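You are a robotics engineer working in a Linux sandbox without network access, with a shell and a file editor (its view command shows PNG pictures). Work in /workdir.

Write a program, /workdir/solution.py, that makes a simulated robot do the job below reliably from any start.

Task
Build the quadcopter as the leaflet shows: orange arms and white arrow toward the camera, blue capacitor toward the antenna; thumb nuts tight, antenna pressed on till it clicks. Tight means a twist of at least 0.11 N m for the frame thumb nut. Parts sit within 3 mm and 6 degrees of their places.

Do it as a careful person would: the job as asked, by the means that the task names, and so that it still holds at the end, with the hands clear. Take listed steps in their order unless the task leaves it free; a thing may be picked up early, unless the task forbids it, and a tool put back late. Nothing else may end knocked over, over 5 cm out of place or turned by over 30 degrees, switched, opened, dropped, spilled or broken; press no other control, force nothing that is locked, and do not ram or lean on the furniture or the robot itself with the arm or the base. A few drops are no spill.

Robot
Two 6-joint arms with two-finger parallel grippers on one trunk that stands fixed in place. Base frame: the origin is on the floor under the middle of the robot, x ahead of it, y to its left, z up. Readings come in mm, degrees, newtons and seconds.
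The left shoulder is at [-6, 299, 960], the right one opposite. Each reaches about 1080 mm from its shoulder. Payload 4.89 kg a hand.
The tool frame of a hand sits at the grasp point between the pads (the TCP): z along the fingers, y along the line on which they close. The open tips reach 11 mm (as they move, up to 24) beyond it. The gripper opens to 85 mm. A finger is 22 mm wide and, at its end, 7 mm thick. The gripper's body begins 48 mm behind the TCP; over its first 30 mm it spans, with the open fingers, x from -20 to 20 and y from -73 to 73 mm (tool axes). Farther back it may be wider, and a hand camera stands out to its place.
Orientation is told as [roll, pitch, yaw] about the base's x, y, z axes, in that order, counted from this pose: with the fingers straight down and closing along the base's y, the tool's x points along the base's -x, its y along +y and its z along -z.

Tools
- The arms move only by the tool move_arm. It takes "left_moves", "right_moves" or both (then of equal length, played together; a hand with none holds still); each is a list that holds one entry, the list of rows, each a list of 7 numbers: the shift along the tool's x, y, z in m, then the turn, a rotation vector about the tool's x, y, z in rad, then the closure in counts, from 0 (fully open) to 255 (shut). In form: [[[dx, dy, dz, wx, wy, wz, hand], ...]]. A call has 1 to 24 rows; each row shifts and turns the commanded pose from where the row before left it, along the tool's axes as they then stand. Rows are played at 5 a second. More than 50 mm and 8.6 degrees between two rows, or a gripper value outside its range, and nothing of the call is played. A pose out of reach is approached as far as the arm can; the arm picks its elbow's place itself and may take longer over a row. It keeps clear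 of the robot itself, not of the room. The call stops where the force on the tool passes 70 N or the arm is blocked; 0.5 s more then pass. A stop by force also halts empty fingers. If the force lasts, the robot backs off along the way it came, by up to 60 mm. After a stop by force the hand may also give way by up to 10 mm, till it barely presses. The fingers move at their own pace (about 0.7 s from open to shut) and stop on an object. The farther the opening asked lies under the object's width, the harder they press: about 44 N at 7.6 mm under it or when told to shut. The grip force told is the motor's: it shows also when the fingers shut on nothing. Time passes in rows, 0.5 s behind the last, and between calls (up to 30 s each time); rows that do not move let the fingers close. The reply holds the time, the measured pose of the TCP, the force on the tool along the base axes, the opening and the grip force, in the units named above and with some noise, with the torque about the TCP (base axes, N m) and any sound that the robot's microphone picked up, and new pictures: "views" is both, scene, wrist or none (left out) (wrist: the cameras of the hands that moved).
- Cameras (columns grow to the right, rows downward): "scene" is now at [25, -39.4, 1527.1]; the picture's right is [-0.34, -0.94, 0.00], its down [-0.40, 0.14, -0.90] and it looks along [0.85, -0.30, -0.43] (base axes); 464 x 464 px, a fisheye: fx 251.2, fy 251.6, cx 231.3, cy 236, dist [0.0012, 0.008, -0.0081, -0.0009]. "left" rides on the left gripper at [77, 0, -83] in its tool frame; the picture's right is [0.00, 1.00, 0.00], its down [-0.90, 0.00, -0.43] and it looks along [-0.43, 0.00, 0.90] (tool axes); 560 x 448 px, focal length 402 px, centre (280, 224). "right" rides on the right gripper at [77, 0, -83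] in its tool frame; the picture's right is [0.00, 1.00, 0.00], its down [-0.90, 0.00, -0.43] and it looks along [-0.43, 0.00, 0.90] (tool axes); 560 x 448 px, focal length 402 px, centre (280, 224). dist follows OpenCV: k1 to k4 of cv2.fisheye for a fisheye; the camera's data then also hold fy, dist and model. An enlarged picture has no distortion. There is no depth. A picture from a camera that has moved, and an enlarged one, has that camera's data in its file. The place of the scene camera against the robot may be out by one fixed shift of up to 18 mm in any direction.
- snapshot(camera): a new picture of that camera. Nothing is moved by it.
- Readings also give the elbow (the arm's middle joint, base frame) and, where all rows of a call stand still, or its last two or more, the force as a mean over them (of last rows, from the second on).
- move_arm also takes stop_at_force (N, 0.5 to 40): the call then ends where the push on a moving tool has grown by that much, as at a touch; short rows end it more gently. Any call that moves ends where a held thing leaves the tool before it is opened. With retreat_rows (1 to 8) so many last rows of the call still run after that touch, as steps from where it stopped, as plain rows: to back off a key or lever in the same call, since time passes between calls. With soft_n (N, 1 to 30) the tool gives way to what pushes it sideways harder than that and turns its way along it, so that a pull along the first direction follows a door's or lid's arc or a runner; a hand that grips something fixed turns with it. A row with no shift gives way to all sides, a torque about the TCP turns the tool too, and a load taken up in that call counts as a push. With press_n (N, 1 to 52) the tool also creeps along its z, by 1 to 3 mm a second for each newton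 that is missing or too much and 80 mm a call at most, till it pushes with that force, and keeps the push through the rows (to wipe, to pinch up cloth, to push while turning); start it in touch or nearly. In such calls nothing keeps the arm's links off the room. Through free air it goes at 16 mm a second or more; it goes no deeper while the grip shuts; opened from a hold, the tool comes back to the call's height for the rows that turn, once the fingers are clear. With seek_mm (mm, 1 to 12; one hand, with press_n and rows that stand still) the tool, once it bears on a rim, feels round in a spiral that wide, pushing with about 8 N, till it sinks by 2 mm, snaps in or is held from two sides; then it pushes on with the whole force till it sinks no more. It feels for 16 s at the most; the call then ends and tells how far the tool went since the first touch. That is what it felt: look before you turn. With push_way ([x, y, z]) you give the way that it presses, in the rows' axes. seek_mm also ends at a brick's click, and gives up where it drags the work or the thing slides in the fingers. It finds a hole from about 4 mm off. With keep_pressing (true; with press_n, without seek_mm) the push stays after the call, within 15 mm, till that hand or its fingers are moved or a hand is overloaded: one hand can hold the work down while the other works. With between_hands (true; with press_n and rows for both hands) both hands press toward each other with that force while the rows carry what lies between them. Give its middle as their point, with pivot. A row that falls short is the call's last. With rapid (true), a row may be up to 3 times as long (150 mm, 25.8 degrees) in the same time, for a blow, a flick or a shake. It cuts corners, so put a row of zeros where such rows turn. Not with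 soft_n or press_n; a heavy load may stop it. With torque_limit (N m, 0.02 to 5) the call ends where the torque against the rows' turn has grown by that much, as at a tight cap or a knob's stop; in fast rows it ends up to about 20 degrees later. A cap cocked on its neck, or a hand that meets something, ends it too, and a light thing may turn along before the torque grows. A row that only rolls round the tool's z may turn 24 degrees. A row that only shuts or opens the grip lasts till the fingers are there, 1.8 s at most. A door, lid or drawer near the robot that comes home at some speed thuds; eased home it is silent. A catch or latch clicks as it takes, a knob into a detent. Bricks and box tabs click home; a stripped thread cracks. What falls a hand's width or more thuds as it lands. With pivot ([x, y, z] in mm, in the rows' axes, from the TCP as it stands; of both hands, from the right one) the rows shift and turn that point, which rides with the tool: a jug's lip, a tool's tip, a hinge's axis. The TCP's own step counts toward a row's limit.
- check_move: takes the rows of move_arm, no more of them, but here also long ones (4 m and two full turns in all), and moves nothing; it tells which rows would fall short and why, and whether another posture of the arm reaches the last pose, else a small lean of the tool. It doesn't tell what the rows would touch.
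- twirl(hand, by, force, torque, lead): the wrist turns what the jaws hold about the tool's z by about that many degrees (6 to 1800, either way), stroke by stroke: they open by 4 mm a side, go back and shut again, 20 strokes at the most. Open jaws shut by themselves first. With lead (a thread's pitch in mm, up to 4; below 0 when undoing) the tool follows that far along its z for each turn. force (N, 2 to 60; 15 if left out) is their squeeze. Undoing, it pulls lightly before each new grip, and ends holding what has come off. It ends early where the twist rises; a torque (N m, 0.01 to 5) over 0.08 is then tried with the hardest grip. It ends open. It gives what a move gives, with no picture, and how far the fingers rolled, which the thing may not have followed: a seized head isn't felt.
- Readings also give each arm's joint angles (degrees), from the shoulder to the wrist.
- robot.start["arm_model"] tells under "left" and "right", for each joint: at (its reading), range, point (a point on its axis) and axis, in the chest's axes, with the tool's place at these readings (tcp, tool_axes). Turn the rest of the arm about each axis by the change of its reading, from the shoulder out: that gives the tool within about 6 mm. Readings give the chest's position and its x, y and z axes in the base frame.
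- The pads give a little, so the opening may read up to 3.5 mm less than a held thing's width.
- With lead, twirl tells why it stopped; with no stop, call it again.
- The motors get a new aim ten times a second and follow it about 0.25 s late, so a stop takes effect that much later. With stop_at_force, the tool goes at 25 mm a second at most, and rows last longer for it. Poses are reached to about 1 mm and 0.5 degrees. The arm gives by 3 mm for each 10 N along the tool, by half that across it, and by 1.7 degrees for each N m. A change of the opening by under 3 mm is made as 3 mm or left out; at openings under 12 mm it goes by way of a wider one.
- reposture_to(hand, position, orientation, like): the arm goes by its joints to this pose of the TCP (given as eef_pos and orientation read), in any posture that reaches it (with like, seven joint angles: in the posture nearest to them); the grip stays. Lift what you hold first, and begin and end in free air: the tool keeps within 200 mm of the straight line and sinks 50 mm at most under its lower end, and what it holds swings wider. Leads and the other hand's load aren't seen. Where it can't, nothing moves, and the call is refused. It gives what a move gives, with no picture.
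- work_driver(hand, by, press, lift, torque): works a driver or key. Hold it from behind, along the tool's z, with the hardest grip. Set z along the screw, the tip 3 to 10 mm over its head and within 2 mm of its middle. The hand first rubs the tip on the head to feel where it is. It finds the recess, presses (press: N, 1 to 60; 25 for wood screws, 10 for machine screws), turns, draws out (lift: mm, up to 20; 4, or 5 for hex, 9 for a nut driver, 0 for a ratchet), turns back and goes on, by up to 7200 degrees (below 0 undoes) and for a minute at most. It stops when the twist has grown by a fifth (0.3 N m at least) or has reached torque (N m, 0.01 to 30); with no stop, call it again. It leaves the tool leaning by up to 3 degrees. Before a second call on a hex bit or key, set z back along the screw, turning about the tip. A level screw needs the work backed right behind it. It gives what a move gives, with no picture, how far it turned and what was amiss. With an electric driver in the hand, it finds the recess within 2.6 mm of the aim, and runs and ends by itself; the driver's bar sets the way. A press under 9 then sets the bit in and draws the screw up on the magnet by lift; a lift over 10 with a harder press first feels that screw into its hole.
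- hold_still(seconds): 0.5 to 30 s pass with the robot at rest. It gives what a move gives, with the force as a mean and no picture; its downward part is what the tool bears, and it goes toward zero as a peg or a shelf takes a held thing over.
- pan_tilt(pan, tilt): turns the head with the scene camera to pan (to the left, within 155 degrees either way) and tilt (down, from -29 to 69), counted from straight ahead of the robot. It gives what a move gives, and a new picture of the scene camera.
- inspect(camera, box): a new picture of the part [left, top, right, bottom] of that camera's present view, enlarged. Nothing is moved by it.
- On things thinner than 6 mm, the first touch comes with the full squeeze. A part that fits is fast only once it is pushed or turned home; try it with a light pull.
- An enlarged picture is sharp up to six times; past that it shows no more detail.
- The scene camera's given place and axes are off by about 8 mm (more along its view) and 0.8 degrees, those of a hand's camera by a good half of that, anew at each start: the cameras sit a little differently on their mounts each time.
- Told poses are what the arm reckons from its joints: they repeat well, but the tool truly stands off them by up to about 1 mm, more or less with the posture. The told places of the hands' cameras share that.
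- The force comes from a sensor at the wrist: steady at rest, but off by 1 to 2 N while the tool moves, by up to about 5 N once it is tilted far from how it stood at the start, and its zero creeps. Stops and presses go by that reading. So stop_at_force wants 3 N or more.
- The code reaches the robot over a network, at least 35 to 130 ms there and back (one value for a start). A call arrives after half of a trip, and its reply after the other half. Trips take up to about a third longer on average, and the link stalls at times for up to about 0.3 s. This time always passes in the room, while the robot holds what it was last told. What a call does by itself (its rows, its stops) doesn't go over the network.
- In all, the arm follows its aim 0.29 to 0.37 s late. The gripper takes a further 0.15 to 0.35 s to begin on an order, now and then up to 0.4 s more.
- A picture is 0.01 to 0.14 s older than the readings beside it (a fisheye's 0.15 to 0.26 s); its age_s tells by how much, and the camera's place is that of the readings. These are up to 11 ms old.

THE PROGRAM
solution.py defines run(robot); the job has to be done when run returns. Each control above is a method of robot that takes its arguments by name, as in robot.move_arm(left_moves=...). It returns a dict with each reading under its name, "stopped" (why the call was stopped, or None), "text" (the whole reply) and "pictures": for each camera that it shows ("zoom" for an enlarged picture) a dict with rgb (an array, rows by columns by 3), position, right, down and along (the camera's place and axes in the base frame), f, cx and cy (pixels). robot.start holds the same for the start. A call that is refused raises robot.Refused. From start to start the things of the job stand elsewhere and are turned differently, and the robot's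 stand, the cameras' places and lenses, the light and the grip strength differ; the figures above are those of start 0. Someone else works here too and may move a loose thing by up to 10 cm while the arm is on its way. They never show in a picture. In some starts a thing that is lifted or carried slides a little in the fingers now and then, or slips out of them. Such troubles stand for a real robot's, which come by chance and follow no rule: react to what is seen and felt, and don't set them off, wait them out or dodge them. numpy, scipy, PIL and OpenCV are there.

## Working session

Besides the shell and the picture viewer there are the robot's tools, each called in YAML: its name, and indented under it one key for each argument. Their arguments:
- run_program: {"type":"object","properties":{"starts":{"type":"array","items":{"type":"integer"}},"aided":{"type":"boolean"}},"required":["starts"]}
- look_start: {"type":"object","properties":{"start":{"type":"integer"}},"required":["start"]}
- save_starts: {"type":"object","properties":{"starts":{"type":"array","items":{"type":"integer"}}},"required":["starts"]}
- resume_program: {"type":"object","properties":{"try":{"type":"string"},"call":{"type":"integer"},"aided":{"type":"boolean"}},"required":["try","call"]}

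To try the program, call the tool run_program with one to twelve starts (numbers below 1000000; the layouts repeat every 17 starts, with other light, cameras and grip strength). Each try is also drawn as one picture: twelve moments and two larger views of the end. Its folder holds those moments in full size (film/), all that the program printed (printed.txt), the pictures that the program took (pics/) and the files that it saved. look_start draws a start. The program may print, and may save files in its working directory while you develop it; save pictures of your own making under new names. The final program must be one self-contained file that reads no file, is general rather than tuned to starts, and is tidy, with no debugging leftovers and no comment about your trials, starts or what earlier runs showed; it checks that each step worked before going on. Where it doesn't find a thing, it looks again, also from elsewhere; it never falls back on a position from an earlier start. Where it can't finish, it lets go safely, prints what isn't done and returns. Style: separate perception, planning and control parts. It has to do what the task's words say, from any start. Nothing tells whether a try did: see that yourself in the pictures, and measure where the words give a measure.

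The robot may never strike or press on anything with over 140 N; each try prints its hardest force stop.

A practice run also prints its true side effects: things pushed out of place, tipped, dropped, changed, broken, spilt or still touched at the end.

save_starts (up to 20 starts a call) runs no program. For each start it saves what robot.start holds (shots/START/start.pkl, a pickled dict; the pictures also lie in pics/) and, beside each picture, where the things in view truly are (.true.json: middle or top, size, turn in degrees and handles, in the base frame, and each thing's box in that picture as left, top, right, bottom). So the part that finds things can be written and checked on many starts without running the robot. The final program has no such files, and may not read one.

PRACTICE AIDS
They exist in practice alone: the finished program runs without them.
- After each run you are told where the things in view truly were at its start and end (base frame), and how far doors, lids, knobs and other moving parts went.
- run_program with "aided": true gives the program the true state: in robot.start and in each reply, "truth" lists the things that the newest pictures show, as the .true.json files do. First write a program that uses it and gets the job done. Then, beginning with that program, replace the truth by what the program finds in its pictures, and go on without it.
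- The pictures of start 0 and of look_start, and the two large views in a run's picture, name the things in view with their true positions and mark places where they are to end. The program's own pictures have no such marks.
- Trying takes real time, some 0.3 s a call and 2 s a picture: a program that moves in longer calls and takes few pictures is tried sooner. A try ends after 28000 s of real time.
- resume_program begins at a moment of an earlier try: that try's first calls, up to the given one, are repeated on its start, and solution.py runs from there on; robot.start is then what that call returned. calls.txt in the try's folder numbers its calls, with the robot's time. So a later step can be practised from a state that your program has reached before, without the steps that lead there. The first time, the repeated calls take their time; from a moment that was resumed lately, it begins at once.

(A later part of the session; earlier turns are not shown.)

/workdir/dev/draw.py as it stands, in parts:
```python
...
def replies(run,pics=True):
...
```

```bash
cd /workdir; cat build.py dev/devtools.py dev/rp.py dev/begin.py dev/t28.py dev/m.py; ls dev runs
```

```text
import glob,sys,re
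# build.py            -> dev/lib.py
# build.py dev [files] -> solution.py with dev lines and extra files ; build.py final -> clean solution.py
src=''.join(open(f).read() for f in sorted(glob.glob('/workdir/src/*.py')))
tools=open('/workdir/dev/devtools.py').read()
open('/workdir/dev/lib.py','w').write(src+tools)
if sys.argv[1:2]==['dev']:
    open('/workdir/solution.py','w').write(src+tools+''.join('\n\n'+open(f).read() for f in sys.argv[2:]))
if sys.argv[1:2]==['final']:
    open('/workdir/solution.py','w').write(''.join(l for l in src.splitlines(True) if not l.rstrip().endswith('#dev')))


# ---------------- development tools ----------------
import time as _time, pickle as _pickle
DEV={'n':0,'save':True,'t0':_time.time(),'robot':None}
def fmt(T): return '(%.2f %.2f %.2f y%.2f l%.2f)'%(*T[:3,3],heading(T),lean(T))
def fmte(E): return '[%.2f %.2f %.2f | %.2f %.2f %.2f]'%(*E[:3,3],*np.degrees(to_vector(E)))
def log(*a):
    r=DEV['robot']; t=' '.join(['#%d'%(r.n if r else 0),*[('%.2f'%x if isinstance(x,(float,np.floating)) else str(x)) for x in a]])
    if DEV.get('file'): DEV['file'].write(t+'\n'); DEV['file'].flush()
    elif not DEV.get('quiet'): print(t,flush=True)
def overlay(view,bodies,others=(),scale=1,reach=1.0,hand=False,gamma=0.75):
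    im=(255*(np.clip(view.rgb,0,255)/255)**gamma).astype(np.uint8)
    im=cv2.resize(im,None,fx=scale,fy=scale,interpolation=cv2.INTER_CUBIC)
    P=lambda p:tuple(int(round(x)) for x in ((p+0.5)*scale-0.5)*16)
    for b in bodies:
        c=expected_contour(view,b,[o for o in list(bodies)+list(others) if o is not b],spacing=4)
        if not len(c.points): continue
        t,f,cl=find_edges(view,b.pose,c,reach); m,_,_,ps=edge_terms(view,b.pose,c,t)
        for p,ff,mm,s in zip(view.project(place(b.pose,c.points)),f,m,ps):
            col=(255,0,255) if not ff else ((0,255,0) if abs(mm)<2.5*np.hypot(.12,.4*s) else (255,255,0))
            cv2.circle(im,P(p),14,col,-1,cv2.LINE_AA,4)
    if hand:
        for pc in view.hand.pieces:
            h=cv2.convexHull(np.clip(view.project(place(view.hand.pose,pc.vertices))*scale,-2e4,2e4).astype(np.int32)); cv2.polylines(im,[h],True,(0,255,255),1)
    return im
def show(tag,views,bodies,others=(),hand=False):
    if not DEV['save']: return
    r=DEV['robot']
    desc=lambda b:(getattr(b.shape,'name',None) or ('drone',[(q.kind.name,q.seat) for q in DEV['job'].bench.fitted]),b.pose)
    _pickle.dump(dict(tag=tag,n=r.n,views=[(v.call,v.told,v.eye.error,v.eye.gains,v.hand.pose,v.opening) for v in views],bodies=[desc(b) for b in bodies],others=[desc(b) for b in others]),r.g); r.g.flush()
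    for i,v in enumerate(views):
        cv2.imwrite('o%04d_%s%d.jpg'%(r.n if r else 0,tag,i),overlay(v,bodies,others,hand=hand)[::-1,::-1,::-1])
class Spy:
    def __init__(s,robot):
        s.r=robot; s.start=robot.start; s.Refused=robot.Refused; s.n=0; DEV['robot']=s; s.f=open('replies.pkl','wb'); s.truth={}; s.g=open('shows.pkl','wb'); s.keep('start',{},robot.start); DEV['file']=open('log.txt','w')
    def keep(s,name,kw,r):
        r=dict(r); r['pictures']={k:{**p,'rgb':cv2.imencode('.png',p['rgb'])[1]} for k,p in (r.get('pictures') or {}).items()}
        _pickle.dump((name,kw,r),s.f); s.f.flush()
    def __getattr__(s,name):
        def call(**kw):
            r=getattr(s.r,name)(**kw); s.n+=1; s.keep(name,kw,r); s.truth=r.get('truth') or s.truth; return r
        return call
NAMES={'bottom plate':BOTTOM_PLATE,'orange motor arm':ORANGE_ARM,'teal motor arm':TEAL_ARM,'standoff':STANDOFF,'clamp plate':CLAMP_PLATE,'speed controller board':SPEED_CONTROLLER,'flight controller board':FLIGHT_CONTROLLER,'nose camera':NOSE_CAMERA,'top plate':TOP_PLATE,'frame thumb nut':NUT,'tail antenna':ANTENNA}
KN={k.name:k for k in [*NAMES.values(),ARM_TRAY,PLATE_TRAY,LEAFLET]}
def state(job):
    b=job.bench
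    return dict(loose=[(q.kind.name,q.pose) for q in b.loose],fitted=[(q.kind.name,q.seat) for q in b.fitted],site=b.site,outline=b.outline,fixtures=[(q.shape.name,q.pose) for q in b.fixtures],
        call=DEV['robot'].n,hands=[(h.closure,h.eye.error,h.eye.gains) for h in job.arms.hands])
def dump(job,tag): _pickle.dump(state(job),open('state_%s.pkl'%tag,'wb'))
def restore(job,d):
    b=job.bench; b.site=d['site']; b.outline=d['outline']; b.loose=[Part(KN[n],T) for n,T in d['loose']]; b.fixtures=[Body(KN[n],T) for n,T in d['fixtures']]
    for n,S in d['fitted']:
        p=Part(KN[n],S); b.loose.append(p); b.add_to_drone(p,S)
    for h,(c,e,g) in zip(job.arms.hands,d['hands']): h.closure,h.eye.error,h.eye.gains=c,e,g
def truth_of(part):
    c=[t for t in DEV['robot'].truth if NAMES.get(t['name']) is part.kind]
    if not c: return 'no truth'
    t=min(c,key=lambda t:np.linalg.norm(np.array(t['centre'])-part.centre)); p=360/len(part.kind.turns)
    return 'err %s yaw %.0f lean %.0f/%.0f'%((part.centre-t['centre']).round(1),0 if part.kind.round else (heading(part.pose)-t['yaw']+p/2)%p-p/2,lean(part.pose),t['tilt'])
from draw import *
import sys,lib
class Fake:
    class Refused(Exception): pass
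    def __init__(s,start): s.start=start; s.n=0
class Rec:
    """recorded run: views by call number"""
    def __init__(s,run,upto=10**9):
        s.dir=glob.glob('/workdir/runs/%s'%run)[0]; f=open(s.dir+'/replies.pkl','rb'); s.R=[]
        while len(s.R)<=upto:
            try: s.R.append(pickle.load(f))
            except Exception: break
        s.robot=Fake(s.R[0][2]); s.job=Job(s.robot); s.b=s.job.bench; s.H={h.side:h for h in s.job.arms.hands}; s.meta={}; s.truths={}
        for n,(name,kw,r) in enumerate(s.R):
            if 'left_eef_pos' in r: last=r
            if name in('snapshot','inspect'): s.meta[n]=(kw['camera'],name,last)
            for t in r.get('truth') or []: s.truths.setdefault((t['name'],tuple(t['centre'])),t)
    def view(s,n):
        side,name,last=s.meta[n]; h=s.H[side]; h.read(last); p=dict(s.R[n][2]['pictures']['zoom' if name=='inspect' else side]); p['rgb']=cv2.imdecode(p['rgb'],1); s.robot.n=n
        v=h.view_from(p); v.side=side; v.kind=name; return v
    def views(s,a,b,side=None,kind=None): return [s.view(n) for n,m in s.meta.items() if a<=n<=b and side in(None,m[0]) and kind in(None,m[1])]
    def gains(s):
        vs=s.views(0,24)
        for h in s.H.values(): h.eye.gains=colour_gains([v.raw for v in vs if v.eye is h.eye])
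        return vs
    def state(s,tag): restore(s.job,pickle.load(open(s.dir+'/state_%s.pkl'%tag,'rb')))
    def true(s,kind,near):
        c=[t for t in s.truths.values() if NAMES.get(t['name']) is kind]
        return min(c,key=lambda t:np.linalg.norm(np.array(t['centre'])-near)) if c else None
def begin(robot,run,tag):
    robot=Spy(robot); first=_pickle.load(open('/workdir/runs/%s/replies.pkl'%run,'rb'))[2]
    robot.start={**{k:first[k] for k in('arm_model','chest position','chest axes')},**robot.start}
    if 'left_eef_pos' not in robot.start: robot.start.update(robot.hold_still(seconds=0.5))
    job=Job(robot); restore(job,_pickle.load(open('/workdir/runs/%s/state_%s.pkl'%(run,tag),'rb'))); return job
# dry run of the planner from a survey state
from rp import *
def dry(job,name):
    b=job.bench; out=[]; t0=time.time(); job.scout.find=lambda kind:None if b.of_kind(kind) else (_ for _ in ()).throw(Impasse('none '+kind.name))
    def carry(t):
        g=inverse(FINGERS_DOWN)@t.grip.tool; ti=lambda T:round(float(180-lean(T@t.grip.tool)))
        out.append('%s%s %s c%.1f t%d/%d p%.0f%s'%(t.hand.side[0].upper(),'' if t.final else '~',t.part.kind.name[:6],t.cost,ti(t.start),ti(t.goal),t.play,'' if t.final else ' ->(%d,%d,%d)'%(*t.goal[:2,3],heading(t.goal))))
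        t.part.pose=t.goal
        if t.final: b.add_to_drone(t.part,inverse(b.site)@t.goal)
        return t.final
    job.carry_out=carry; DEV['quiet']=True; DEV['limit']=0; DEV['troubles']=0
    try:
        job.persist(job.place_bottom_plate)
        for kind,seat in LEAFLET_STEPS: job.persist(job.advance,kind,seat)
        res='OK'
    except Impasse as e: res='FAIL %s'%e
    print(name,res,fmt(b.site),len(out),'%.0fs'%(time.time()-t0),' | '.join(out),flush=True)
if __name__=='__main__':
  for run in sys.argv[1:]:
    r=Rec(run,0); r.state('survey'); dry(r.job,run)
import sys,glob,cv2,numpy as np
# m.py run cols scale patterns...
d=glob.glob('/workdir/runs/%s*'%sys.argv[1])[0]; cols=int(sys.argv[2]); sc=float(sys.argv[3])
fs=[f for p in sys.argv[4:] for f in sorted(glob.glob(d+'/'+p))]
ims=[]
for f in fs:
    i=cv2.imread(f)
    if f.endswith('png') and 'scene' not in f and 'film' not in f: i=i[::-1,::-1].copy()
    i=cv2.resize(i,None,fx=sc,fy=sc,interpolation=cv2.INTER_AREA); cv2.putText(i,f.split('/')[-1][:-4],(3,14),0,0.5,(0,255,255),1); ims.append(i)
h=max(i.shape[0] for i in ims); w=max(i.shape[1] for i in ims); cols=min(cols,len(ims))
W=np.zeros((h*((len(ims)+cols-1)//cols),w*cols,3),np.uint8)
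for k,i in enumerate(ims): W[k//cols*h:k//cols*h+i.shape[0],k%cols*w:k%cols*w+i.shape[1]]=i
cv2.imwrite('/workdir/pics/a.png',W); print(len(ims),W.shape)
dev:
all17.py
ba0.py
begin.py
cal0.pkl
cal0b.pkl
cal0c.pkl
devtools.py
dimfit.py
dimfit2.py
draw.py
explore_lib.py
left0.pkl
lib.py
look.py
m.py
mont.py
off.py
par.sh
right0.pkl
rp.py
shades.pkl
st.py
state_in.py
sv.py
t1.py
t10.py
t11.py
t12.py
t13.py
t14.py
t15.py
t16.py
t17.py
t18.py
t19.py
t2.py
t20.py
t21.py
t22.py
t23.py
t24.py
t25.py
t26.py
t27.py
t28.py
t3.py
t4.py
t5.py
t6.py
t7.py
t8.py
t9.py
x1.py
x2.py
x3.py
x4.py
x5.py
x6.py
x7.py
x8.py

runs:
002_start0
003_start0
004_start0
004_start1
004_start2
004_start3
004_start4
004_start5
004_start6
004_start7
004_start8
005_start10
005_start11
005_start12
005_start13
005_start14
005_start15
005_start16
005_start9
006_start0
007_start0
008_start0
009_start0
010_start0
011_start0
012_start0
013_start0
014_start0
015_start0
016_start0
017_start0
018_start1
018_start6
018_start7
018_start9
019_start2
019_start3
019_start4
019_start5
020_start2
021_start2
```

```bash
cd /workdir; cat dev/x8.py; cat runs/021_start2/log.txt | cut -c1-220; ls runs/021_start2 | head -50
```

```text
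def run(robot):
    job=begin(robot,'019_start2','survey'); b=job.bench; h=job.arms.right; H=job.handler
    def tipz(): return h.pose[2,3]-fingertip(h.opening)
    def hold(p,g):
        h.load=Load(p,g,inverse(h.pose)@p.pose); b.loose.remove(p); b.held.append(p); h.move([raised(h.aim,20)],15)
        before=h.load.in_hand; H.measure_load(h,h.close_view()); print('   in hand',fmte(h.load.in_hand@inverse(before)),fmte(inverse(FINGERS_DOWN)@inverse(h.load.in_hand)))
    c=b.of_kind(CLAMP_PLATE)[0]; gl=grips(33.5,[(15.25,8,0)],[0],[0,180])+grips(33.5,[(15.25,8,0)],[0],[0],frame=turn('z',90))
    for g in (gl[0],gl[1]):
        st=Planner(b,c).taking(h,c.pose,[g]); c.pose=st.poses[0,0]; print('pin grip cost',st.costs)
        t=Transfer(0,h,c,g,5.0,c.pose,c.pose); T=c.pose@g.tool
        if np.isfinite(st.costs[0,0]) and H.take(t):
            print('   pins',h.opening,fmte(inverse(g.tool@h.load.in_hand))); h.move([raised(h.aim,60)]); H.measure_load(h,h.close_view()); print('   later',fmte(inverse(g.tool@h.load.in_hand))); h.move([raised(T,20)]); H.lower_and_let_go(h,T)
    p=b.of_kind(TOP_PLATE)[0]
    g=TOP_PLATE.grips[0]; st=Planner(b,p).taking(h,p.pose,[TOP_PLATE.grips[7]]); p.pose=st.poses[0,0]
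    def tool(d,x=0,y=0,w=58): return levelled(p.pose)@shift(x,y,d)@FINGERS_DOWN@shift(z=-fingertip(w))
    for k,(w,pre,soft) in enumerate(((64,0,0),(62,2,1),(62,2,0),(64,1,0),(62,0,1),(64,0,0),(68,0,0))):
        job.scout.examine(h,p,g); T=tool(0)
        h.set_opening(w); h.feel(raised(T,3),5,4); t=h.feel(raised(T,-5),1,3); a=(t,round(tipz(),2),h.opening)
        if pre: h.follow([raised(h.aim,-pre)],pause=1); a+=(h.force.tolist(),)
        if soft: h.set_opening(55.5); a+=(h.opening,h.force.tolist())
        h.set_opening(0); print('grip',w,pre,soft,fmt(p.pose),a,h.opening,round(tipz(),2),h.force)
        if not h.grips(58): h.set_opening(64); h.move([raised(T,45)]); job.scout.look_around(h,p.centre); p=b.of_kind(TOP_PLATE)[0]; continue
        hold(p,g); goal=shift(720,-280,739.8)@turn('z',heading(p.pose))
        job.arms.travel(h,raised(h.load.tool_for(goal),20)); H.lower_and_let_go(h,h.load.tool_for(goal))
#7      measure flight controller free (892.80 -443.03 744.32 y-90.16 l0.38) 0.92 rest (892.80 -442.97 744.20 y-90.10 l0.02) 0.93 548.15
#7      measure clamp plate free (904.69 -504.06 751.59 y-23.61 l4.56) 0.87 rest (905.80 -503.59 745.37 y-23.74 l0.21) 0.41 358.19
#7 examined clamp plate (904.69 -504.06 751.59 y-23.61 l4.56) 0.87 821.05
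#9  down False [-0.48 -0.33 0.23 | 0.03 -0.12 -0.11] [-0.2  0.4 -0.2]
#10  shut 33.50 [-0.47 -0.33 0.13 | 0.03 -0.12 -0.01] [-0.2  0.4 -0.1]
#12  held [0.17 -0.19 -0.24 | -0.08 0.03 -0.14] 0.89 316.27
#14  held [0.03 -0.03 -0.00 | 0.01 0.03 -0.04] 0.90 319.69
#17  set True [-0.23 -0.01 -0.04 | -0.03 -0.13 -0.00] [-0.5  0.3 -0.1]
#25      measure flight controller free (892.65 -443.18 744.37 y-89.98 l0.44) 0.98 rest (892.73 -443.14 744.19 y-89.92 l0.02) 0.99 578.76
#25      measure clamp plate free (904.21 -504.40 751.81 y156.69 l4.67) 0.85 rest (906.29 -506.59 744.36 y157.29 l0.14) 0.45 377.54
#25 examined clamp plate (904.21 -504.40 751.81 y156.69 l4.67) 0.85 820.65
#27  down False [0.13 0.31 -0.67 | 0.33 0.13 -0.12] [0.2 0.6 0. ]
#28  shut 33.50 [0.04 -0.19 -0.87 | -0.06 0.23 -0.22] [-0.1  0.7  0.1]
#30  held [-0.07 -0.26 0.04 | 0.01 -0.68 -0.37] 0.78 297.99
#32  held [-0.02 -0.02 0.02 | 0.01 0.03 0.03] 0.79 299.96
#35  set True [-0.49 0.33 -0.64 | 0.09 -0.07 0.27] [-0.7  0.6  0.1]
#43      measure top plate free (815.72 -638.03 752.90 y-0.02 l0.16) 0.82 rest (814.07 -639.36 744.17 y-0.26 l0.13) 0.15 165.98
#43 examined top plate (815.72 -638.03 752.90 y-0.02 l0.16) 0.82 1133.16
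#49  held [-0.25 -0.25 -0.23 | 0.23 0.05 -0.06] 0.95 625.62
#52  set True [0.61 0.48 -3.88 | -0.13 -0.26 0.00] [-0.3  0.5  0. ]
#57    doubtful flight controller (892.73 -443.14 744.19 y-89.92 l0.02) 0.38 0.22 0.09
#60      measure top plate free (719.54 -279.21 740.19 y-0.20 l0.32) 0.96 rest (719.58 -279.21 740.15 y-0.19 l0.18) 0.96 1329.21
#60 examined top plate (719.58 -279.21 740.15 y-0.19 l0.18) 0.96 1329.21
#68  held [-0.01 -0.32 -0.32 | 0.30 0.04 0.15] 0.94 659.77
#71  set True [0.01 0.35 -0.77 | 0.06 0.16 -0.00] [-0.9  0.3  0.5]
#79      measure top plate free (720.18 -279.37 740.11 y-0.29 l0.21) 0.96 rest (720.27 -279.38 740.07 y-0.29 l0.10) 0.96 1317.83
#79 examined top plate (720.27 -279.38 740.07 y-0.29 l0.10) 0.96 1317.83
#86  held [0.26 0.78 -0.04 | 0.17 0.11 -0.06] 0.94 660.28
#89  set True [0.31 0.06 -0.75 | 0.18 0.16 -0.00] [ 0.1  0.1 -0.2]
#94    doubtful flight controller (892.73 -443.14 744.19 y-89.92 l0.02) 0.39 0.22 0.09
#97      measure top plate free (719.17 -279.72 740.85 y-0.23 l0.56) 0.93 rest (719.27 -279.72 740.73 y-0.21 l0.29) 0.92 1270.17
#97 examined top plate (719.27 -279.72 740.73 y-0.21 l0.29) 0.92 1270.17
#104  held [-0.64 -0.47 0.11 | 0.18 -0.01 -0.14] 0.94 658.88
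#107  set True [-0.06 -0.11 -0.65 | 0.06 0.18 -0.00] [-0.6 -0.1  0.5]
#112    doubtful flight controller (892.73 -443.14 744.19 y-89.92 l0.02) 0.38 0.20 0.08
#115      measure top plate free (720.07 -280.11 740.29 y-0.08 l0.33) 0.94 rest (720.10 -280.11 740.24 y-0.06 l0.18) 0.94 1298.59
#115 examined top plate (720.10 -280.11 740.24 y-0.06 l0.18) 0.94 1298.59
#122  held [0.14 0.58 -0.03 | 0.28 0.03 -0.20] 0.93 654.55
calls.txt
film
film.png
log.txt
o0007_take0.jpg
o0007_take1.jpg
o0012_held0.jpg
o0014_held0.jpg
o0025_take0.jpg
o0025_take1.jpg
o0030_held0.jpg
o0032_held0.jpg
o0043_take0.jpg
o0043_take1.jpg
o0049_held0.jpg
o0060_take0.jpg
o0060_take1.jpg
o0068_held0.jpg
o0079_take0.jpg
o0079_take1.jpg
o0086_held0.jpg
o0097_take0.jpg
o0097_take1.jpg
o0104_held0.jpg
o0115_take0.jpg
o0115_take1.jpg
o0122_held0.jpg
pics
printed.txt
replies.pkl
shows.pkl
solution.py
```

```bash
cd /workdir; grep -v "measure\|cand" runs/019_start2/log.txt | sed -n '30,260p' | cut -c1-200
```

```text
#57    new teal motor arm (793.51 94.61 755.00 y-90.00 l0.00) (792.20 96.71 753.74 y-89.73 l0.68) 0.76 780.00
#57    new orange motor arm (726.61 60.24 755.00 y-115.50 l0.00) (726.43 58.01 751.34 y-115.67 l0.22) 0.65 357.00
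#57    new top plate (814.96 -638.12 752.80 y1.50 l0.00) (815.14 -638.02 753.86 y-0.12 l1.79) 0.63 1467.00
#57    new bottom plate (842.65 -200.36 740.00 y154.50 l0.00) (841.93 -199.63 740.16 y154.06 l0.03) 0.78 1440.00
#57    new clamp plate (902.74 -505.20 752.80 y153.00 l0.00) (904.49 -504.09 751.31 y156.39 l4.60) 0.62 744.00
#57    new speed controller (835.02 -444.57 744.00 y-90.00 l0.00) (834.36 -444.79 744.56 y-89.69 l0.07) 0.79 699.00
#57    new flight controller (893.04 -442.47 744.00 y-90.00 l0.00) (892.53 -442.87 744.32 y-89.93 l0.05) 0.85 879.00
#57    new nose camera (723.62 173.68 744.00 y-93.00 l0.00) (723.19 174.23 744.01 y-90.53 l0.00) 0.86 216.00
#57    new thumb nut (722.41 -409.88 744.02 y0.00 l0.00) (722.27 -411.00 744.14 y-0.60 l0.00) 0.90 171.00
#57    new antenna (853.35 177.12 744.00 y0.00 l0.00) (853.73 177.04 743.82 y-4.46 l0.03) 0.89 231.00
#57    new thumb nut (728.98 -499.69 744.02 y0.00 l0.00) (728.19 -499.94 744.06 y-1.15 l0.00) 0.91 117.00
#57    new thumb nut (722.62 -626.07 744.02 y0.00 l0.00) (722.15 -624.99 744.09 y-0.01 l0.00) 0.95 117.00
#57    new standoff (903.19 -641.33 744.00 y0.00 l0.00) (902.29 -641.20 743.96 y-2.65 l0.01) 0.92 102.00
#57    new standoff (734.29 -467.21 744.00 y0.00 l0.00) (734.24 -466.22 744.04 y-4.03 l0.00) 0.97 105.00
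#57    new thumb nut (999.48 -498.44 740.02 y0.00 l0.00) (997.54 -499.31 739.99 y0.90 l0.00) 0.89 120.00
#57    new standoff (881.18 -572.85 744.00 y0.00 l0.00) (880.41 -572.17 743.99 y-0.40 l0.01) 0.98 144.00
#57    new standoff (822.98 -540.73 744.00 y0.00 l0.00) (822.45 -541.13 743.95 y-3.67 l0.01) 1.00 141.00
#57 plan bottom plate right False 0.61 (841.93 -199.63 740.16 y154.06 l0.03) (790.00 -240.00 740.00 y90.00 l0.00) grip [0.00 0.00 -23.69 | 0.00 0.00 0.00] 5.00
#64 examined bottom plate (842.20 -199.76 740.67 y153.99 l0.15) 0.83 967.80
#66  down False [0.52 0.45 0.95 | 0.03 -0.15 -0.41] [ 0.1  0.3 -0.7]
#67  shut 58.00 [0.57 0.32 0.55 | 0.13 -0.15 -0.41] [-0.2  0.  -0.3]
#69  held [-0.26 -0.10 0.34 | -0.01 -0.06 -0.11] 0.92 321.79
#71  held [-0.05 0.18 0.12 | -0.03 0.10 -0.05] 0.93 324.26
#74  set True [0.38 0.11 -0.05 | 0.03 0.20 0.25] [ 0.6  0.1 -0.3]
#76 === step 1 orange motor arm
#76 plan orange motor arm right True 1.84 (726.43 58.01 751.34 y-115.67 l0.22) (769.04 -208.33 750.92 y134.75 l0.20) grip [-48.00 0.00 -25.38 | 0.00 0.00 0.00] 5.00
#83 examined orange motor arm (727.16 57.48 749.77 y-116.17 l0.67) 0.64 459.63
#83 plan orange motor arm right True 1.89 (842.86 96.88 752.29 y-90.06 l1.45) (769.04 -208.33 750.92 y134.75 l0.20) grip [-54.36 0.00 -22.30 | 0.00 15.00 0.00] 5.00
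#89 examined orange motor arm (842.88 96.80 755.35 y-90.03 l0.18) 0.82 652.87
#91  down False [0.35 0.15 -0.02 | 0.08 0.22 0.07] [-0.1 -0.6 -0.6]
#92  shut 12.40 [0.32 0.15 0.08 | 0.08 0.22 0.07] [-0.2 -0.8 -0.5]
#94  held [0.04 -0.22 -0.13 | 0.05 -0.30 -0.06] 0.97 220.77
#97  drone (789.62 -240.68 739.89 y89.76 l0.04) 0.83 377.79
#97  held [-0.08 0.21 0.05 | -0.11 0.07 0.09] 0.79 181.55
#101  hover drone [-0.03 -0.06 -0.06 | -0.00 0.02 -0.00] 0.95 329.34 part [0.17 -0.09 -0.23 | -0.03 -0.26 0.09] 0.88 124.21
#103    lined up 1 [0.13 0.21]
#106  insert orange motor arm 0 True at 0.74 [-0.55 -0.45 0.58 | 0.02 -0.27 0.17] [ 0.1 -0.8  0.1]
#109  drone (789.64 -240.86 739.99 y89.52 l0.05) 0.90 343.86
#109  seated orange motor arm [-0.23 -0.10 -0.35 | 0.26 -0.16 0.20] 0.85 189.80
#109 === step 2 orange motor arm
#109 plan orange motor arm right False 5.45 (727.16 57.48 749.77 y-116.17 l0.67) (698.42 -71.00 741.92 y-30.00 l5.40) grip [-105.00 0.00 -34.89 | 0.00 0.00 -90.00] 5.00
#116 examined orange motor arm (727.60 57.46 749.85 y-116.38 l0.67) 0.74 618.92
#118  down False [-0.29 0.04 0.15 | 0.03 0.01 0.12] [-0.7  0.3 -0.6]
#119  shut 28.10 [-0.38 0.08 0.15 | 0.03 0.01 -0.38] [-0.4  0.2 -0.5]
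#121  held [1.65 0.08 -1.84 | 0.85 -1.02 0.68] 0.97 234.40
#123  held [-0.02 0.28 -0.09 | 0.09 -0.27 0.11] 0.96 219.77
#126  set True [-0.64 0.62 -1.48 | -0.28 0.09 -0.15] [-0.2 -0.1 -0.2]
#128 plan orange motor arm right True 0.07 (697.77 -70.23 743.83 y-29.85 l5.12) (810.91 -209.03 750.96 y44.52 l0.05) grip [-48.00 0.00 -21.58 | 0.00 0.00 0.00] 5.00
#134 examined orange motor arm (697.17 -71.13 742.47 y-29.23 l5.02) 0.82 648.66
#136  down False [0.76 -0.08 0.42 | 0.22 0.12 0.17] [-0.2  0.2 -0.3]
#137  shut 12.80 [0.70 -0.17 0.32 | -0.28 0.22 0.17] [-0.2  0.1 -0.8]
#139  held [-0.10 -0.33 0.30 | -0.07 0.51 0.02] 0.94 191.04
#141  drone (790.06 -241.10 739.95 y89.58 l0.03) 0.99 256.87
#141  held [0.10 -0.06 0.19 | 0.02 0.08 0.16] 0.98 186.09
#145  hover drone [0.35 -0.33 0.01 | -0.00 -0.00 0.39] 0.90 210.77 part [0.07 0.04 -0.20 | 0.02 -0.24 -0.06] 0.91 117.84
#146    lined up 0 [-0.3   0.09]
#149  insert orange motor arm 0 True at 0.44 [-0.27 -0.15 0.81 | 0.07 0.40 -0.21] [-0.2  0.3  0.1]
#152  drone (790.31 -240.79 740.02 y89.81 l0.01) 0.85 221.73
#152  seated orange motor arm [-0.11 -0.29 -0.21 | -0.16 -0.01 0.29] 0.84 163.84
#152 === step 3 teal motor arm
#152 plan teal motor arm right True 0.31 (792.84 97.18 755.26 y-89.87 l0.15) (811.20 -272.86 751.01 y-45.19 l0.01) grip [-48.00 0.00 -21.58 | 0.00 0.00 0.00] 5.00
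#158 examined teal motor arm (792.80 97.01 755.64 y-90.01 l0.30) 0.80 615.87
#160  down False [0.55 0.30 0.71 | 0.02 0.30 -0.11] [-0.3  0.  -0.3]
#161  shut 12.40 [0.55 0.30 0.71 | 0.02 0.30 -0.11] [-0.2  0.2 -0.4]
#163  held [-0.34 -0.02 0.14 | -0.06 0.35 -0.17] 0.92 190.11
#165  drone (790.20 -241.02 740.05 y89.59 l0.01) 0.84 240.31
#165  held [0.08 -0.19 0.09 | -0.02 0.11 0.07] 0.95 192.33
#169  hover drone [-0.09 0.15 0.05 | 0.00 0.00 0.14] 0.85 273.10 part [-0.00 0.02 -0.21 | -0.01 -0.19 0.04] 0.88 119.62
#171    lined up 1 [ 0.08 -0.41]
#174  insert teal motor arm 0 True at 0.45 [-0.22 -0.63 0.67 | -0.08 0.28 0.43] [-0.8  0.5  0. ]
#177  drone (789.93 -241.42 740.11 y89.47 l0.01) 0.85 307.10
#177  seated teal motor arm [-0.07 0.17 -0.34 | -0.38 -0.32 0.15] 0.83 166.11
#177 === step 4 teal motor arm
#177 plan teal motor arm right True 3.45 (892.37 96.91 755.88 y-89.67 l0.46) (768.63 -273.22 751.12 y-135.53 l0.01) grip [-60.29 0.00 -21.29 | 0.00 30.00 0.00] 5.00
#183 examined teal motor arm (892.68 96.70 754.85 y-90.05 l0.01) 0.86 692.56
#185  down False [0.31 -0.35 0.06 | 0.02 -0.21 0.31] [ 0.1 -0.5 -0.5]
#186  shut 12.80 [0.39 -0.35 0.11 | 0.02 -0.21 0.31] [ 0.  -0.4 -0.5]
#188  held [0.67 -0.41 -0.49 | 0.02 -0.08 -0.10] 0.96 236.86
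#190  drone (789.61 -241.15 740.09 y89.48 l0.03) 0.81 440.61
#190  held [0.01 0.14 -0.01 | -0.06 0.02 0.18] 0.93 211.05
#194  hover drone [-0.28 -0.29 0.03 | -0.00 0.01 0.07] 0.86 369.81 part [0.07 -0.06 -0.03 | -0.03 -0.06 0.06] 0.93 143.53
#196    lined up 1 [-0.07 -0.28]
#199  insert teal motor arm 0 True at 0.72 [-0.42 -0.69 0.51 | -0.03 -0.24 0.25] [-0.3 -1.7 -1.3]
#202  drone (789.86 -241.01 740.03 y89.61 l0.01) 0.80 379.91
#202  seated teal motor arm [-0.24 -0.11 0.08 | 0.44 0.67 -0.04] 0.82 195.12
#202 === step 5 clamp plate
#202 plan clamp plate right True 5.61 (904.49 -504.09 751.31 y-23.61 l4.60) (789.86 -241.01 756.03 y89.61 l0.01) grip [-13.27 0.00 -19.55 | 0.00 -20.00 0.00] 5.00
#208 examined clamp plate (904.45 -504.01 752.09 y-23.52 l4.59) 0.80 861.67
#210  down False [-0.12 -0.76 -1.13 | 0.26 0.13 0.08] [-0.2 -0.1 -1.1]
#211  shut 58.00 [-0.24 -0.72 -1.20 | 0.29 0.13 0.18] [ 0.4 -0.1  1.6]
#213  held [0.26 -0.14 0.19 | 0.16 -0.28 0.11] 0.87 378.71
#215  drone (790.21 -241.06 739.95 y89.66 l0.01) 0.87 281.11
#215  held [1.94 0.07 -0.66 | 0.07 -5.74 -0.06] 0.68 261.35
#215    slid? [0.40 0.03 -0.65 | 0.05 -5.91 0.06] 0.82 309.00
#219  hover drone [0.27 -0.12 0.02 | 0.00 -0.01 0.20] 0.93 22.85 part [-0.06 -0.03 0.10 | 0.06 -0.05 0.12] 0.83 288.33
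#220    lined up 0 [-0.14 -0.15]
#223  insert clamp plate 0 True at 0.49 [-0.48 0.50 0.53 | -0.16 0.14 -0.29] [-0.5 -0.1 -0.4]
#226  drone (790.04 -241.42 740.02 y89.69 l0.03) 0.51 181.12
#226  seated clamp plate [-0.24 0.41 0.33 | 0.17 -0.21 -0.05] 0.68 171.81
#226 === step 6 speed controller
#226 plan speed controller right True 0.37 (834.36 -444.79 744.56 y-89.69 l0.07) (790.05 -241.42 761.52 y89.69 l0.03) grip [0.00 0.00 -23.31 | 0.00 0.00 0.00] 5.00
#233 examined speed controller (834.42 -445.19 744.15 y-90.03 l0.03) 0.94 691.94
#235  down False [-0.45 0.21 -0.68 | 0.13 -0.10 -0.23] [0.2 0.  0. ]
#236  shut 42.00 [-0.05 0.41 -0.98 | 0.03 0.10 -0.23] [-0.2  0.1 -0.6]
#238  held [0.20 -0.18 -0.40 | 0.01 0.22 0.00] 0.96 311.66
#241  drone (789.87 -241.34 739.85 y89.67 l0.01) 0.79 403.36
#241  held [0.27 0.16 -0.05 | -0.14 0.03 -0.03] 0.87 279.61
#245  hover drone [0.19 -0.14 0.06 | 0.06 -0.01 -0.08] 0.90 239.58 part [0.01 0.04 0.01 | 0.08 0.00 -0.03] 0.93 290.21
#251    lined up 5 [-0.03  0.01]
#254  insert speed controller 0 True at 0.22 [-0.17 -0.00 0.22 | -0.01 0.16 0.14] [-0.6  0.4 -0.2]
#257  drone (790.27 -241.20 740.09 y89.62 l0.04) 0.62 202.27
#257  seated speed controller [-0.08 -0.20 0.44 | 0.07 0.01 0.21] 0.82 236.43
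#257 === step 7 flight controller
#257 plan flight controller right True 4.75 (892.55 -443.24 744.14 y-90.13 l0.03) (790.29 -241.20 769.59 y89.62 l0.04) grip [0.00 0.00 -25.42 | 0.00 0.00 90.00] 5.00
#264 examined flight controller (892.58 -442.96 744.16 y-90.09 l0.04) 0.94 718.08
#266  down False [0.43 0.64 0.37 | -0.06 -0.02 -0.19] [ 0.4  0.5 -0.3]
#267  shut 38.80 [0.43 0.64 0.17 | -0.06 -0.02 0.01] [ 0.   0.3 -0.6]
#269  held [-0.10 -0.08 -0.32 | -0.28 0.03 -0.01] 1.00 325.58
#272  drone (790.35 -241.42 739.99 y89.67 l0.02) 0.90 631.61
#272  held [0.31 -0.18 2.02 | 0.06 0.60 0.02] 0.98 303.29
#276  hover drone [0.01 0.13 0.17 | 0.01 0.00 0.02] 0.97 328.96 part [-0.12 0.07 0.39 | 0.03 -0.22 0.07] 0.98 313.79
#277    lined up 0 [0.21 0.05]
#280  insert flight controller 0 True at 0.72 [0.05 -0.30 0.72 | 0.01 0.09 0.04] [-0.3  0.2  0.9]
#283  drone (790.24 -241.31 739.91 y89.72 l0.03) 0.55 369.23
#283  seated flight controller [0.07 0.03 0.58 | 0.40 -0.07 -0.06] 0.96 304.81
#283 === step 8 nose camera
#283 plan nose camera right True 2.88 (723.19 174.23 744.01 y-90.53 l0.00) (790.55 -179.31 750.90 y89.72 l0.03) grip [-3.00 0.00 -34.63 | 0.00 0.00 0.00] 5.00
#289 examined nose camera (724.75 173.76 743.77 y-91.17 l0.07) 0.74 324.56
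#291  down False [-0.40 0.06 -0.19 | -0.11 -0.03 -0.07] [-0.2 -0.2 -0.2]
#292  shut 32.00 [-0.30 -0.04 -0.29 | 0.39 0.17 -0.07] [-0.8  0.   0.1]
#294  held [-0.03 0.17 0.09 | 0.33 -0.81 -0.16] 0.87 142.08
#297  drone (790.41 -241.23 739.74 y89.91 l0.11) 0.91 545.86
#297  held [0.23 -0.05 0.03 | -0.18 0.18 0.04] 0.74 116.36
#297    slid? [-0.06 -0.00 0.40 | -0.23 0.58 0.01] 0.73 115.31
#301  hover drone [0.03 0.04 0.12 | -0.00 -0.03 -0.01] 0.98 102.17 part [-0.29 0.00 0.04 | 0.12 0.21 -0.02] 0.66 117.57
#302    lined up 0 [-0.21 -0.31]
#305  insert nose camera 0 True at -0.01 [-0.02 -0.17 0.06 | -0.13 0.16 0.07] [-0.6  0.6  0.2]
#308  drone (790.34 -241.02 740.10 y89.86 l0.07) 0.82 397.13
#308  seated nose camera [0.01 -0.03 -0.95 | -0.11 -0.11 0.01] 0.67 110.15
#308 === step 9 standoff
#308 plan standoff right True 1.34 (822.45 -541.13 743.95 y-18.67 l0.01) (769.44 -208.97 758.62 y-75.14 l0.07) grip [0.00 0.00 -37.59 | 0.00 0.00 0.00] 5.00
#314 examined standoff (822.61 -541.06 744.05 y-22.27 l0.07) 0.99 112.63
#317  down False [0.20 0.05 0.47 | -0.08 0.03 -0.07] [ 0.  -0.3  0.1]
#318  shut 10.80 [0.11 0.09 0.57 | -0.08 0.03 -0.07] [ 0.  -0.3  0.1]
#320  held [0.02 -0.20 -0.39 | -0.01 0.12 0.01] 0.92 29.84
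#322  drone (790.29 -241.61 740.17 y89.73 l0.03) 0.94 727.30
#322  held [0.00 0.03 -0.11 | 0.07 0.04 0.02] 1.00 27.25
#326  hover drone [-0.07 -0.13 -0.19 | 0.02 0.01 0.18] 0.83 324.14 part [0.10 0.02 -0.02 | -0.03 0.01 0.00] 1.00 22.25
#328    lined up 1 [-0.3   0.07]
#331  insert standoff 0 True at 0.49 [-0.02 -0.22 0.48 | 0.04 -0.06 -0.02] [-0.3  0.5  0.2]
#334  drone (790.56 -241.98 739.81 y89.92 l0.03) 0.87 455.76
#334  seated standoff [-0.05 -0.30 0.34 | 0.00 0.52 0.01] 0.84 43.74
#334 === step 10 standoff
#334 plan standoff right True 1.30 (734.24 -466.22 744.04 y-19.03 l0.00) (811.62 -210.00 758.28 y74.92 l0.03) grip [0.00 0.00 -37.59 | 0.00 0.00 0.00] 5.00
#340 examined standoff (734.57 -465.95 744.14 y-22.69 l0.07) 0.99 113.26
#343  down False [0.19 0.10 -0.18 | 0.12 -0.07 0.01] [ 0.1  0.3 -0.2]
#344  shut 10.80 [-0.04 0.09 0.02 | 0.12 -0.07 0.01] [-0.4  0.5 -0.5]
#346  held [0.25 -0.25 -0.29 | 0.10 0.10 0.00] 0.86 28.79
#348  drone (790.34 -241.27 739.95 y89.85 l0.07) 0.89 847.21
#348  held [0.22 0.18 0.03 | 0.08 0.01 0.01] 1.00 25.66
#352  hover drone [-0.12 -0.40 -0.03 | 0.02 0.02 0.20] 0.72 287.67 part [0.02 -0.00 -0.06 | -0.01 0.01 0.00] 1.00 29.45
#355    lined up 2 [-0.2  -0.09]
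#358  insert standoff 0 True at 0.07 [0.30 0.00 0.14 | -0.19 0.01 -0.06] [-0.6  0.7  0.6]
#361  drone (790.53 -240.90 740.14 y89.99 l0.05) 0.80 649.82
#361  seated standoff [0.01 -0.01 0.43 | -0.07 0.27 -0.05] 0.76 38.39
#361 === step 11 standoff
#361 plan standoff right True 2.08 (881.10 -572.53 743.99 y-15.40 l0.01) (811.54 -272.89 758.63 y-60.01 l0.05) grip [0.00 0.00 -43.59 | 0.00 0.00 0.00] 5.00
#367 examined standoff (880.66 -572.09 743.99 y-10.05 l0.07) 0.99 111.62
#370  down False [-0.42 0.15 0.51 | 0.11 0.03 -0.25] [-0.4  0.5 -0.4]
#371  shut 10.80 [-0.42 0.15 0.41 | 0.11 0.03 -0.25] [-0.4  0.5 -0.4]
#373  held [0.26 -0.14 -0.26 | 0.08 0.11 0.00] 0.95 37.14
#375  drone (790.61 -241.01 740.10 y89.90 l0.03) 0.87 838.86
#375  held [-0.26 0.04 -0.10 | 0.18 0.04 0.01] 1.00 33.39
#379  hover drone [0.01 0.14 -0.02 | 0.02 0.00 0.00] 0.96 353.24 part [0.10 -0.02 -0.04 | 0.09 0.01 0.01] 0.93 32.67
#380    lined up 0 [0.32 0.12]
#383  insert standoff 0 True at -0.08 [0.55 -0.19 -0.08 | 0.12 -0.08 0.02] [-0.1  0.2 -0.2]
#386  drone (790.40 -241.08 740.20 y89.91 l0.10) 0.92 797.49
#386  seated standoff [0.05 0.01 1.33 | 0.28 0.31 0.05] 0.94 47.60
#386 === step 12 standoff
#386 plan standoff right True 2.07 (902.29 -641.20 743.96 y-17.65 l0.01) (769.38 -273.05 758.74 y59.91 l0.10) grip [0.00 0.00 -43.59 | 0.00 0.00 0.00] 5.00
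#392 examined standoff (902.57 -640.97 744.07 y-15.56 l0.04) 0.98 110.92
#394  down False [0.01 -0.07 0.09 | 0.01 0.26 0.04] [ 0.3 -0.1  0. ]
#395  shut 10.80 [0.01 -0.07 0.19 | 0.01 0.26 0.04] [0.4 0.2 0.1]
#397  held [-0.24 -0.20 -0.38 | -0.06 0.13 0.00] 0.93 36.78
#399  drone (790.81 -240.99 740.26 y89.70 l0.06) 0.81 808.03
#399  held [0.20 0.01 -0.03 | 0.00 0.03 0.01] 0.97 31.07
#403  hover drone [-0.19 0.44 0.20 | 0.02 -0.01 0.25] 0.80 367.84 part [0.09 0.17 -0.07 | 0.02 0.01 -0.00] 0.89 30.96
#406    lined up 2 [-0.17 -0.08]
#409  insert standoff 0 True at -0.05 [-0.31 -0.42 -0.07 | -0.32 0.09 0.08] [-0.3  0.   0.8]
#412  drone (790.78 -241.01 740.31 y89.69 l0.02) 0.75 445.97
#412  seated standoff [-0.13 -0.14 -1.35 | 0.27 0.69 -0.08] 0.83 42.04
#412 === step 13 top plate
#412 plan top plate right True 0.62 (815.42 -637.03 754.64 y-0.55 l0.73) (790.80 -241.01 786.81 y89.69 l0.02) grip [0.00 0.00 -16.69 | 0.00 0.00 0.00] 5.00
#418 examined top plate (815.56 -638.01 753.54 y-0.08 l0.37) 0.75 1292.60
#418 plan top plate right True 0.77 (815.56 -638.01 753.54 y-0.08 l0.37) (790.80 -241.01 786.81 y89.69 l0.02) grip [0.00 0.00 -18.69 | 0.00 0.00 0.00] 5.00
#424 examined top plate (815.64 -637.89 753.52 y-0.08 l0.36) 0.74 1277.60
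#426  down False [0.04 -0.28 -0.20 | -0.08 0.13 -0.08] [ 0.2  0.  -0.3]
#427  shut 0.00 [-0.74 0.06 -6.90 | 0.12 -0.47 -0.08] [-0.4  0.5 13.2]
#428 TROUBLE the fingers did not close on the top plate
#432    doubtful top plate (815.64 -637.89 753.52 y-0.08 l0.36) 1.00 0.32 0.41
#432    new top plate (816.12 -600.98 752.80 y0.00 l0.00) (816.53 -600.30 749.86 y-0.02 l11.31) 0.63 483.00
#432 TROUBLE there is no way to grip the top plate
#436    new top plate (816.20 -601.03 752.80 y0.00 l0.00) (816.58 -600.38 750.02 y-0.02 l11.39) 0.62 474.00
#436 TROUBLE there is no way to grip the top plate
#440    new top plate (816.03 -601.34 752.80 y0.00 l0.00) (816.58 -600.37 750.15 y0.02 l11.20) 0.63 480.00
#440 TROUBLE there is no way to grip the top plate
#444    new top plate (815.96 -601.02 752.80 y0.00 l0.00) (816.56 -600.49 749.98 y-0.00 l11.26) 0.63 477.00
#444 TROUBLE there is no way to grip the top plate
#448    new top plate (815.87 -600.86 752.80 y0.00 l0.00) (816.44 -600.24 749.91 y-0.07 l11.35) 0.63 477.00
#448 TROUBLE there is no way to grip the top plate
#452    new top plate (815.78 -601.49 752.80 y0.00 l0.00) (816.50 -600.39 750.05 y0.07 l11.25) 0.65 495.00
#452 TROUBLE there is no way to grip the top plate
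#456    new top plate (815.96 -601.38 752.80 y0.00 l0.00) (816.55 -600.34 750.17 y0.02 l11.15) 0.64 486.00
#456 TROUBLE there is no way to grip the top plate
```

```bash
cd /workdir; cat runs/021_start2/printed.txt | cut -c1-250; cat > dev/rl.py <<'E'
import sys,pickle,glob
f=open(glob.glob('/workdir/runs/%s'%sys.argv[1])[0]+'/replies.pkl','rb'); a,b=int(sys.argv[2]),int(sys.argv[3]); n=0
while n<=b:
    try: name,kw,r=pickle.load(f)
    except Exception: break
    if n>=a:
        side='left' if 'left_moves' in kw or kw.get('camera')=='left' else 'right'
        rows=kw.get(side+'_moves',[[]])[0]
        print(n,name,side[0],len(rows),{k:v for k,v in kw.items() if 'moves' not in k},'hand',rows[-1][-1] if rows else '',*[r.get(k) for k in('time',side+'_eef_pos',side+'_gripper_width',side+'_grip_force',side+'_force','heard')],(r.get('stopped') or '')[:150])
    n+=1
E
python3 dev/rl.py 021_start2 115 130
```

```text
pin grip cost [[0.1789433]]
   pins 33.5 [0.72 0.18 -0.41 | -0.10 -0.15 -0.13]
   later [0.77 0.24 -0.42 | -0.09 -0.18 -0.17]
pin grip cost [[0.00175255]]
   pins 33.5 [0.62 -0.16 0.66 | -0.07 -0.91 -0.15]
   later [0.62 -0.19 0.70 | -0.08 -0.88 -0.13]
grip 64 0 0 (815.72 -638.03 752.90 y-0.02 l0.16) (False, np.float64(749.49), 64.0) 58.0 749.37 [-1.1 -0.9  2.7]
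   in hand [-0.25 -0.25 -0.23 | 0.23 0.05 -0.06] [-0.11 0.18 -15.92 | 0.23 -0.14 0.03]
grip 62 2 1 (719.58 -279.21 740.15 y-0.19 l0.18) (True, np.float64(739.82), 62.4, [-1.2, -0.3, 3.4], 58.0, [-1.3, 0.1, 6.0]) 58.0 739.95 [-2.3  0.5  7.1]
   in hand [-0.01 -0.32 -0.32 | 0.30 0.04 0.15] [0.04 0.24 -19.16 | -0.06 -0.26 -0.04]
grip 62 2 0 (720.27 -279.38 740.07 y-0.29 l0.10) (True, np.float64(739.88), 62.4, [-1.4, 0.1, 3.5]) 58.0 739.71 [-1.9  1.2  6.9]
   in hand [0.26 0.78 -0.04 | 0.17 0.11 -0.06] [-0.45 0.09 -19.29 | -0.18 -0.26 0.07]
grip 64 1 0 (719.27 -279.72 740.73 y-0.21 l0.29) (True, np.float64(740.38), 64.3, [-0.5, -0.7, 2.2]) 58.0 740.18 [-4.2  0.2  7.7]
   in hand [-0.64 -0.47 0.11 | 0.18 -0.01 -0.14] [0.65 0.08 -19.25 | -0.06 -0.18 0.02]
grip 62 0 1 (720.10 -280.11 740.24 y-0.06 l0.18) (True, np.float64(739.84), 62.4, 58.0, [-0.8, 0.8, 2.0]) 58.0 739.87 [-0.6  1.   2.7]
   in hand [0.14 0.58 -0.03 | 0.28 0.03 -0.20] [-0.16 0.00 -19.29 | -0.05 -0.26 0.03]
Traceback (most recent call last):
  File "solution.py", line 2399, in run
    job.arms.travel(h,raised(h.load.tool_for(goal),20)); H.lower_and_let_go(h,h.load.tool_for(goal))
                                                         ~~~~~~~~~~~~~~~~~~^^^^^^^^^^^^^^^^^^^^^^^^^
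  File "solution.py", line 2054, in lower_and_let_go
    touched = hand.feel(raised(tool, 3), 4, 3) or hand.feel(raised(tool, -5), 1, 3)
              ~~~~~~~~~^^^^^^^^^^^^^^^^^^^^^^^
  File "solution.py", line 1792, in feel
    self.check_load()
    ~~~~~~~~~~~~~~~^^
  File "solution.py", line 1813, in check_load
    raise Trouble(f"the {self.load.part.kind.name} has left the fingers")
<run_path>.Trouble: the top plate has left the fingers
115 inspect r 0 {'camera': 'right', 'box': [88, 0, 483, 316]} hand  None None None None None None 
116 move_arm r 1 {} hand 69 296.6 [710.6, -280.4, 812.4] 62.4 0.2 [0.3, -1.6, -2.9] None 
117 move_arm r 11 {'stop_at_force': 4} hand 69 299.4 [719.8, -281.1, 763.7] 62.4 0.0 [0.1, -0.3, -0.2] None 
118 move_arm r 9 {'stop_at_force': 3} hand 69 301.5 [720.9, -280.3, 758.5] 62.4 0.3 [0.0, 0.5, 0.2] None stopped in row 7 (right hand): the force on the tool changed by as much as was asked; the commanded pose now lies on the row's line, as far along as t
119 move_arm r 1 {} hand 89 302.8 [720.6, -280.4, 759.5] 58.0 17.6 [-0.8, 0.8, 2.0] None 
120 move_arm r 1 {} hand 255 304.2 [720.6, -280.2, 759.7] 58.0 29.1 [-0.6, 1.0, 2.7] None 
121 move_arm r 4 {} hand 255 305.7 [720.3, -281.1, 778.6] 58.0 29.0 [-0.1, 0.4, -1.4] None 
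122 inspect r 0 {'camera': 'right', 'box': [0, 0, 560, 448]} hand  None None None None None None 
123 move_arm r 7 {} hand 255 308.0 [720.0, -280.6, 779.0] 58.0 29.3 [0.0, 0.4, -1.1] None 
124 move_arm r 5 {'stop_at_force': 3} hand 255 310.0 [721.0, -280.3, 767.9] 5.6 2.2 [-1.1, 0.8, 11.3] None stopped in row 5 (right hand): the held thing left the tool; the commanded pose is now the measured one
```

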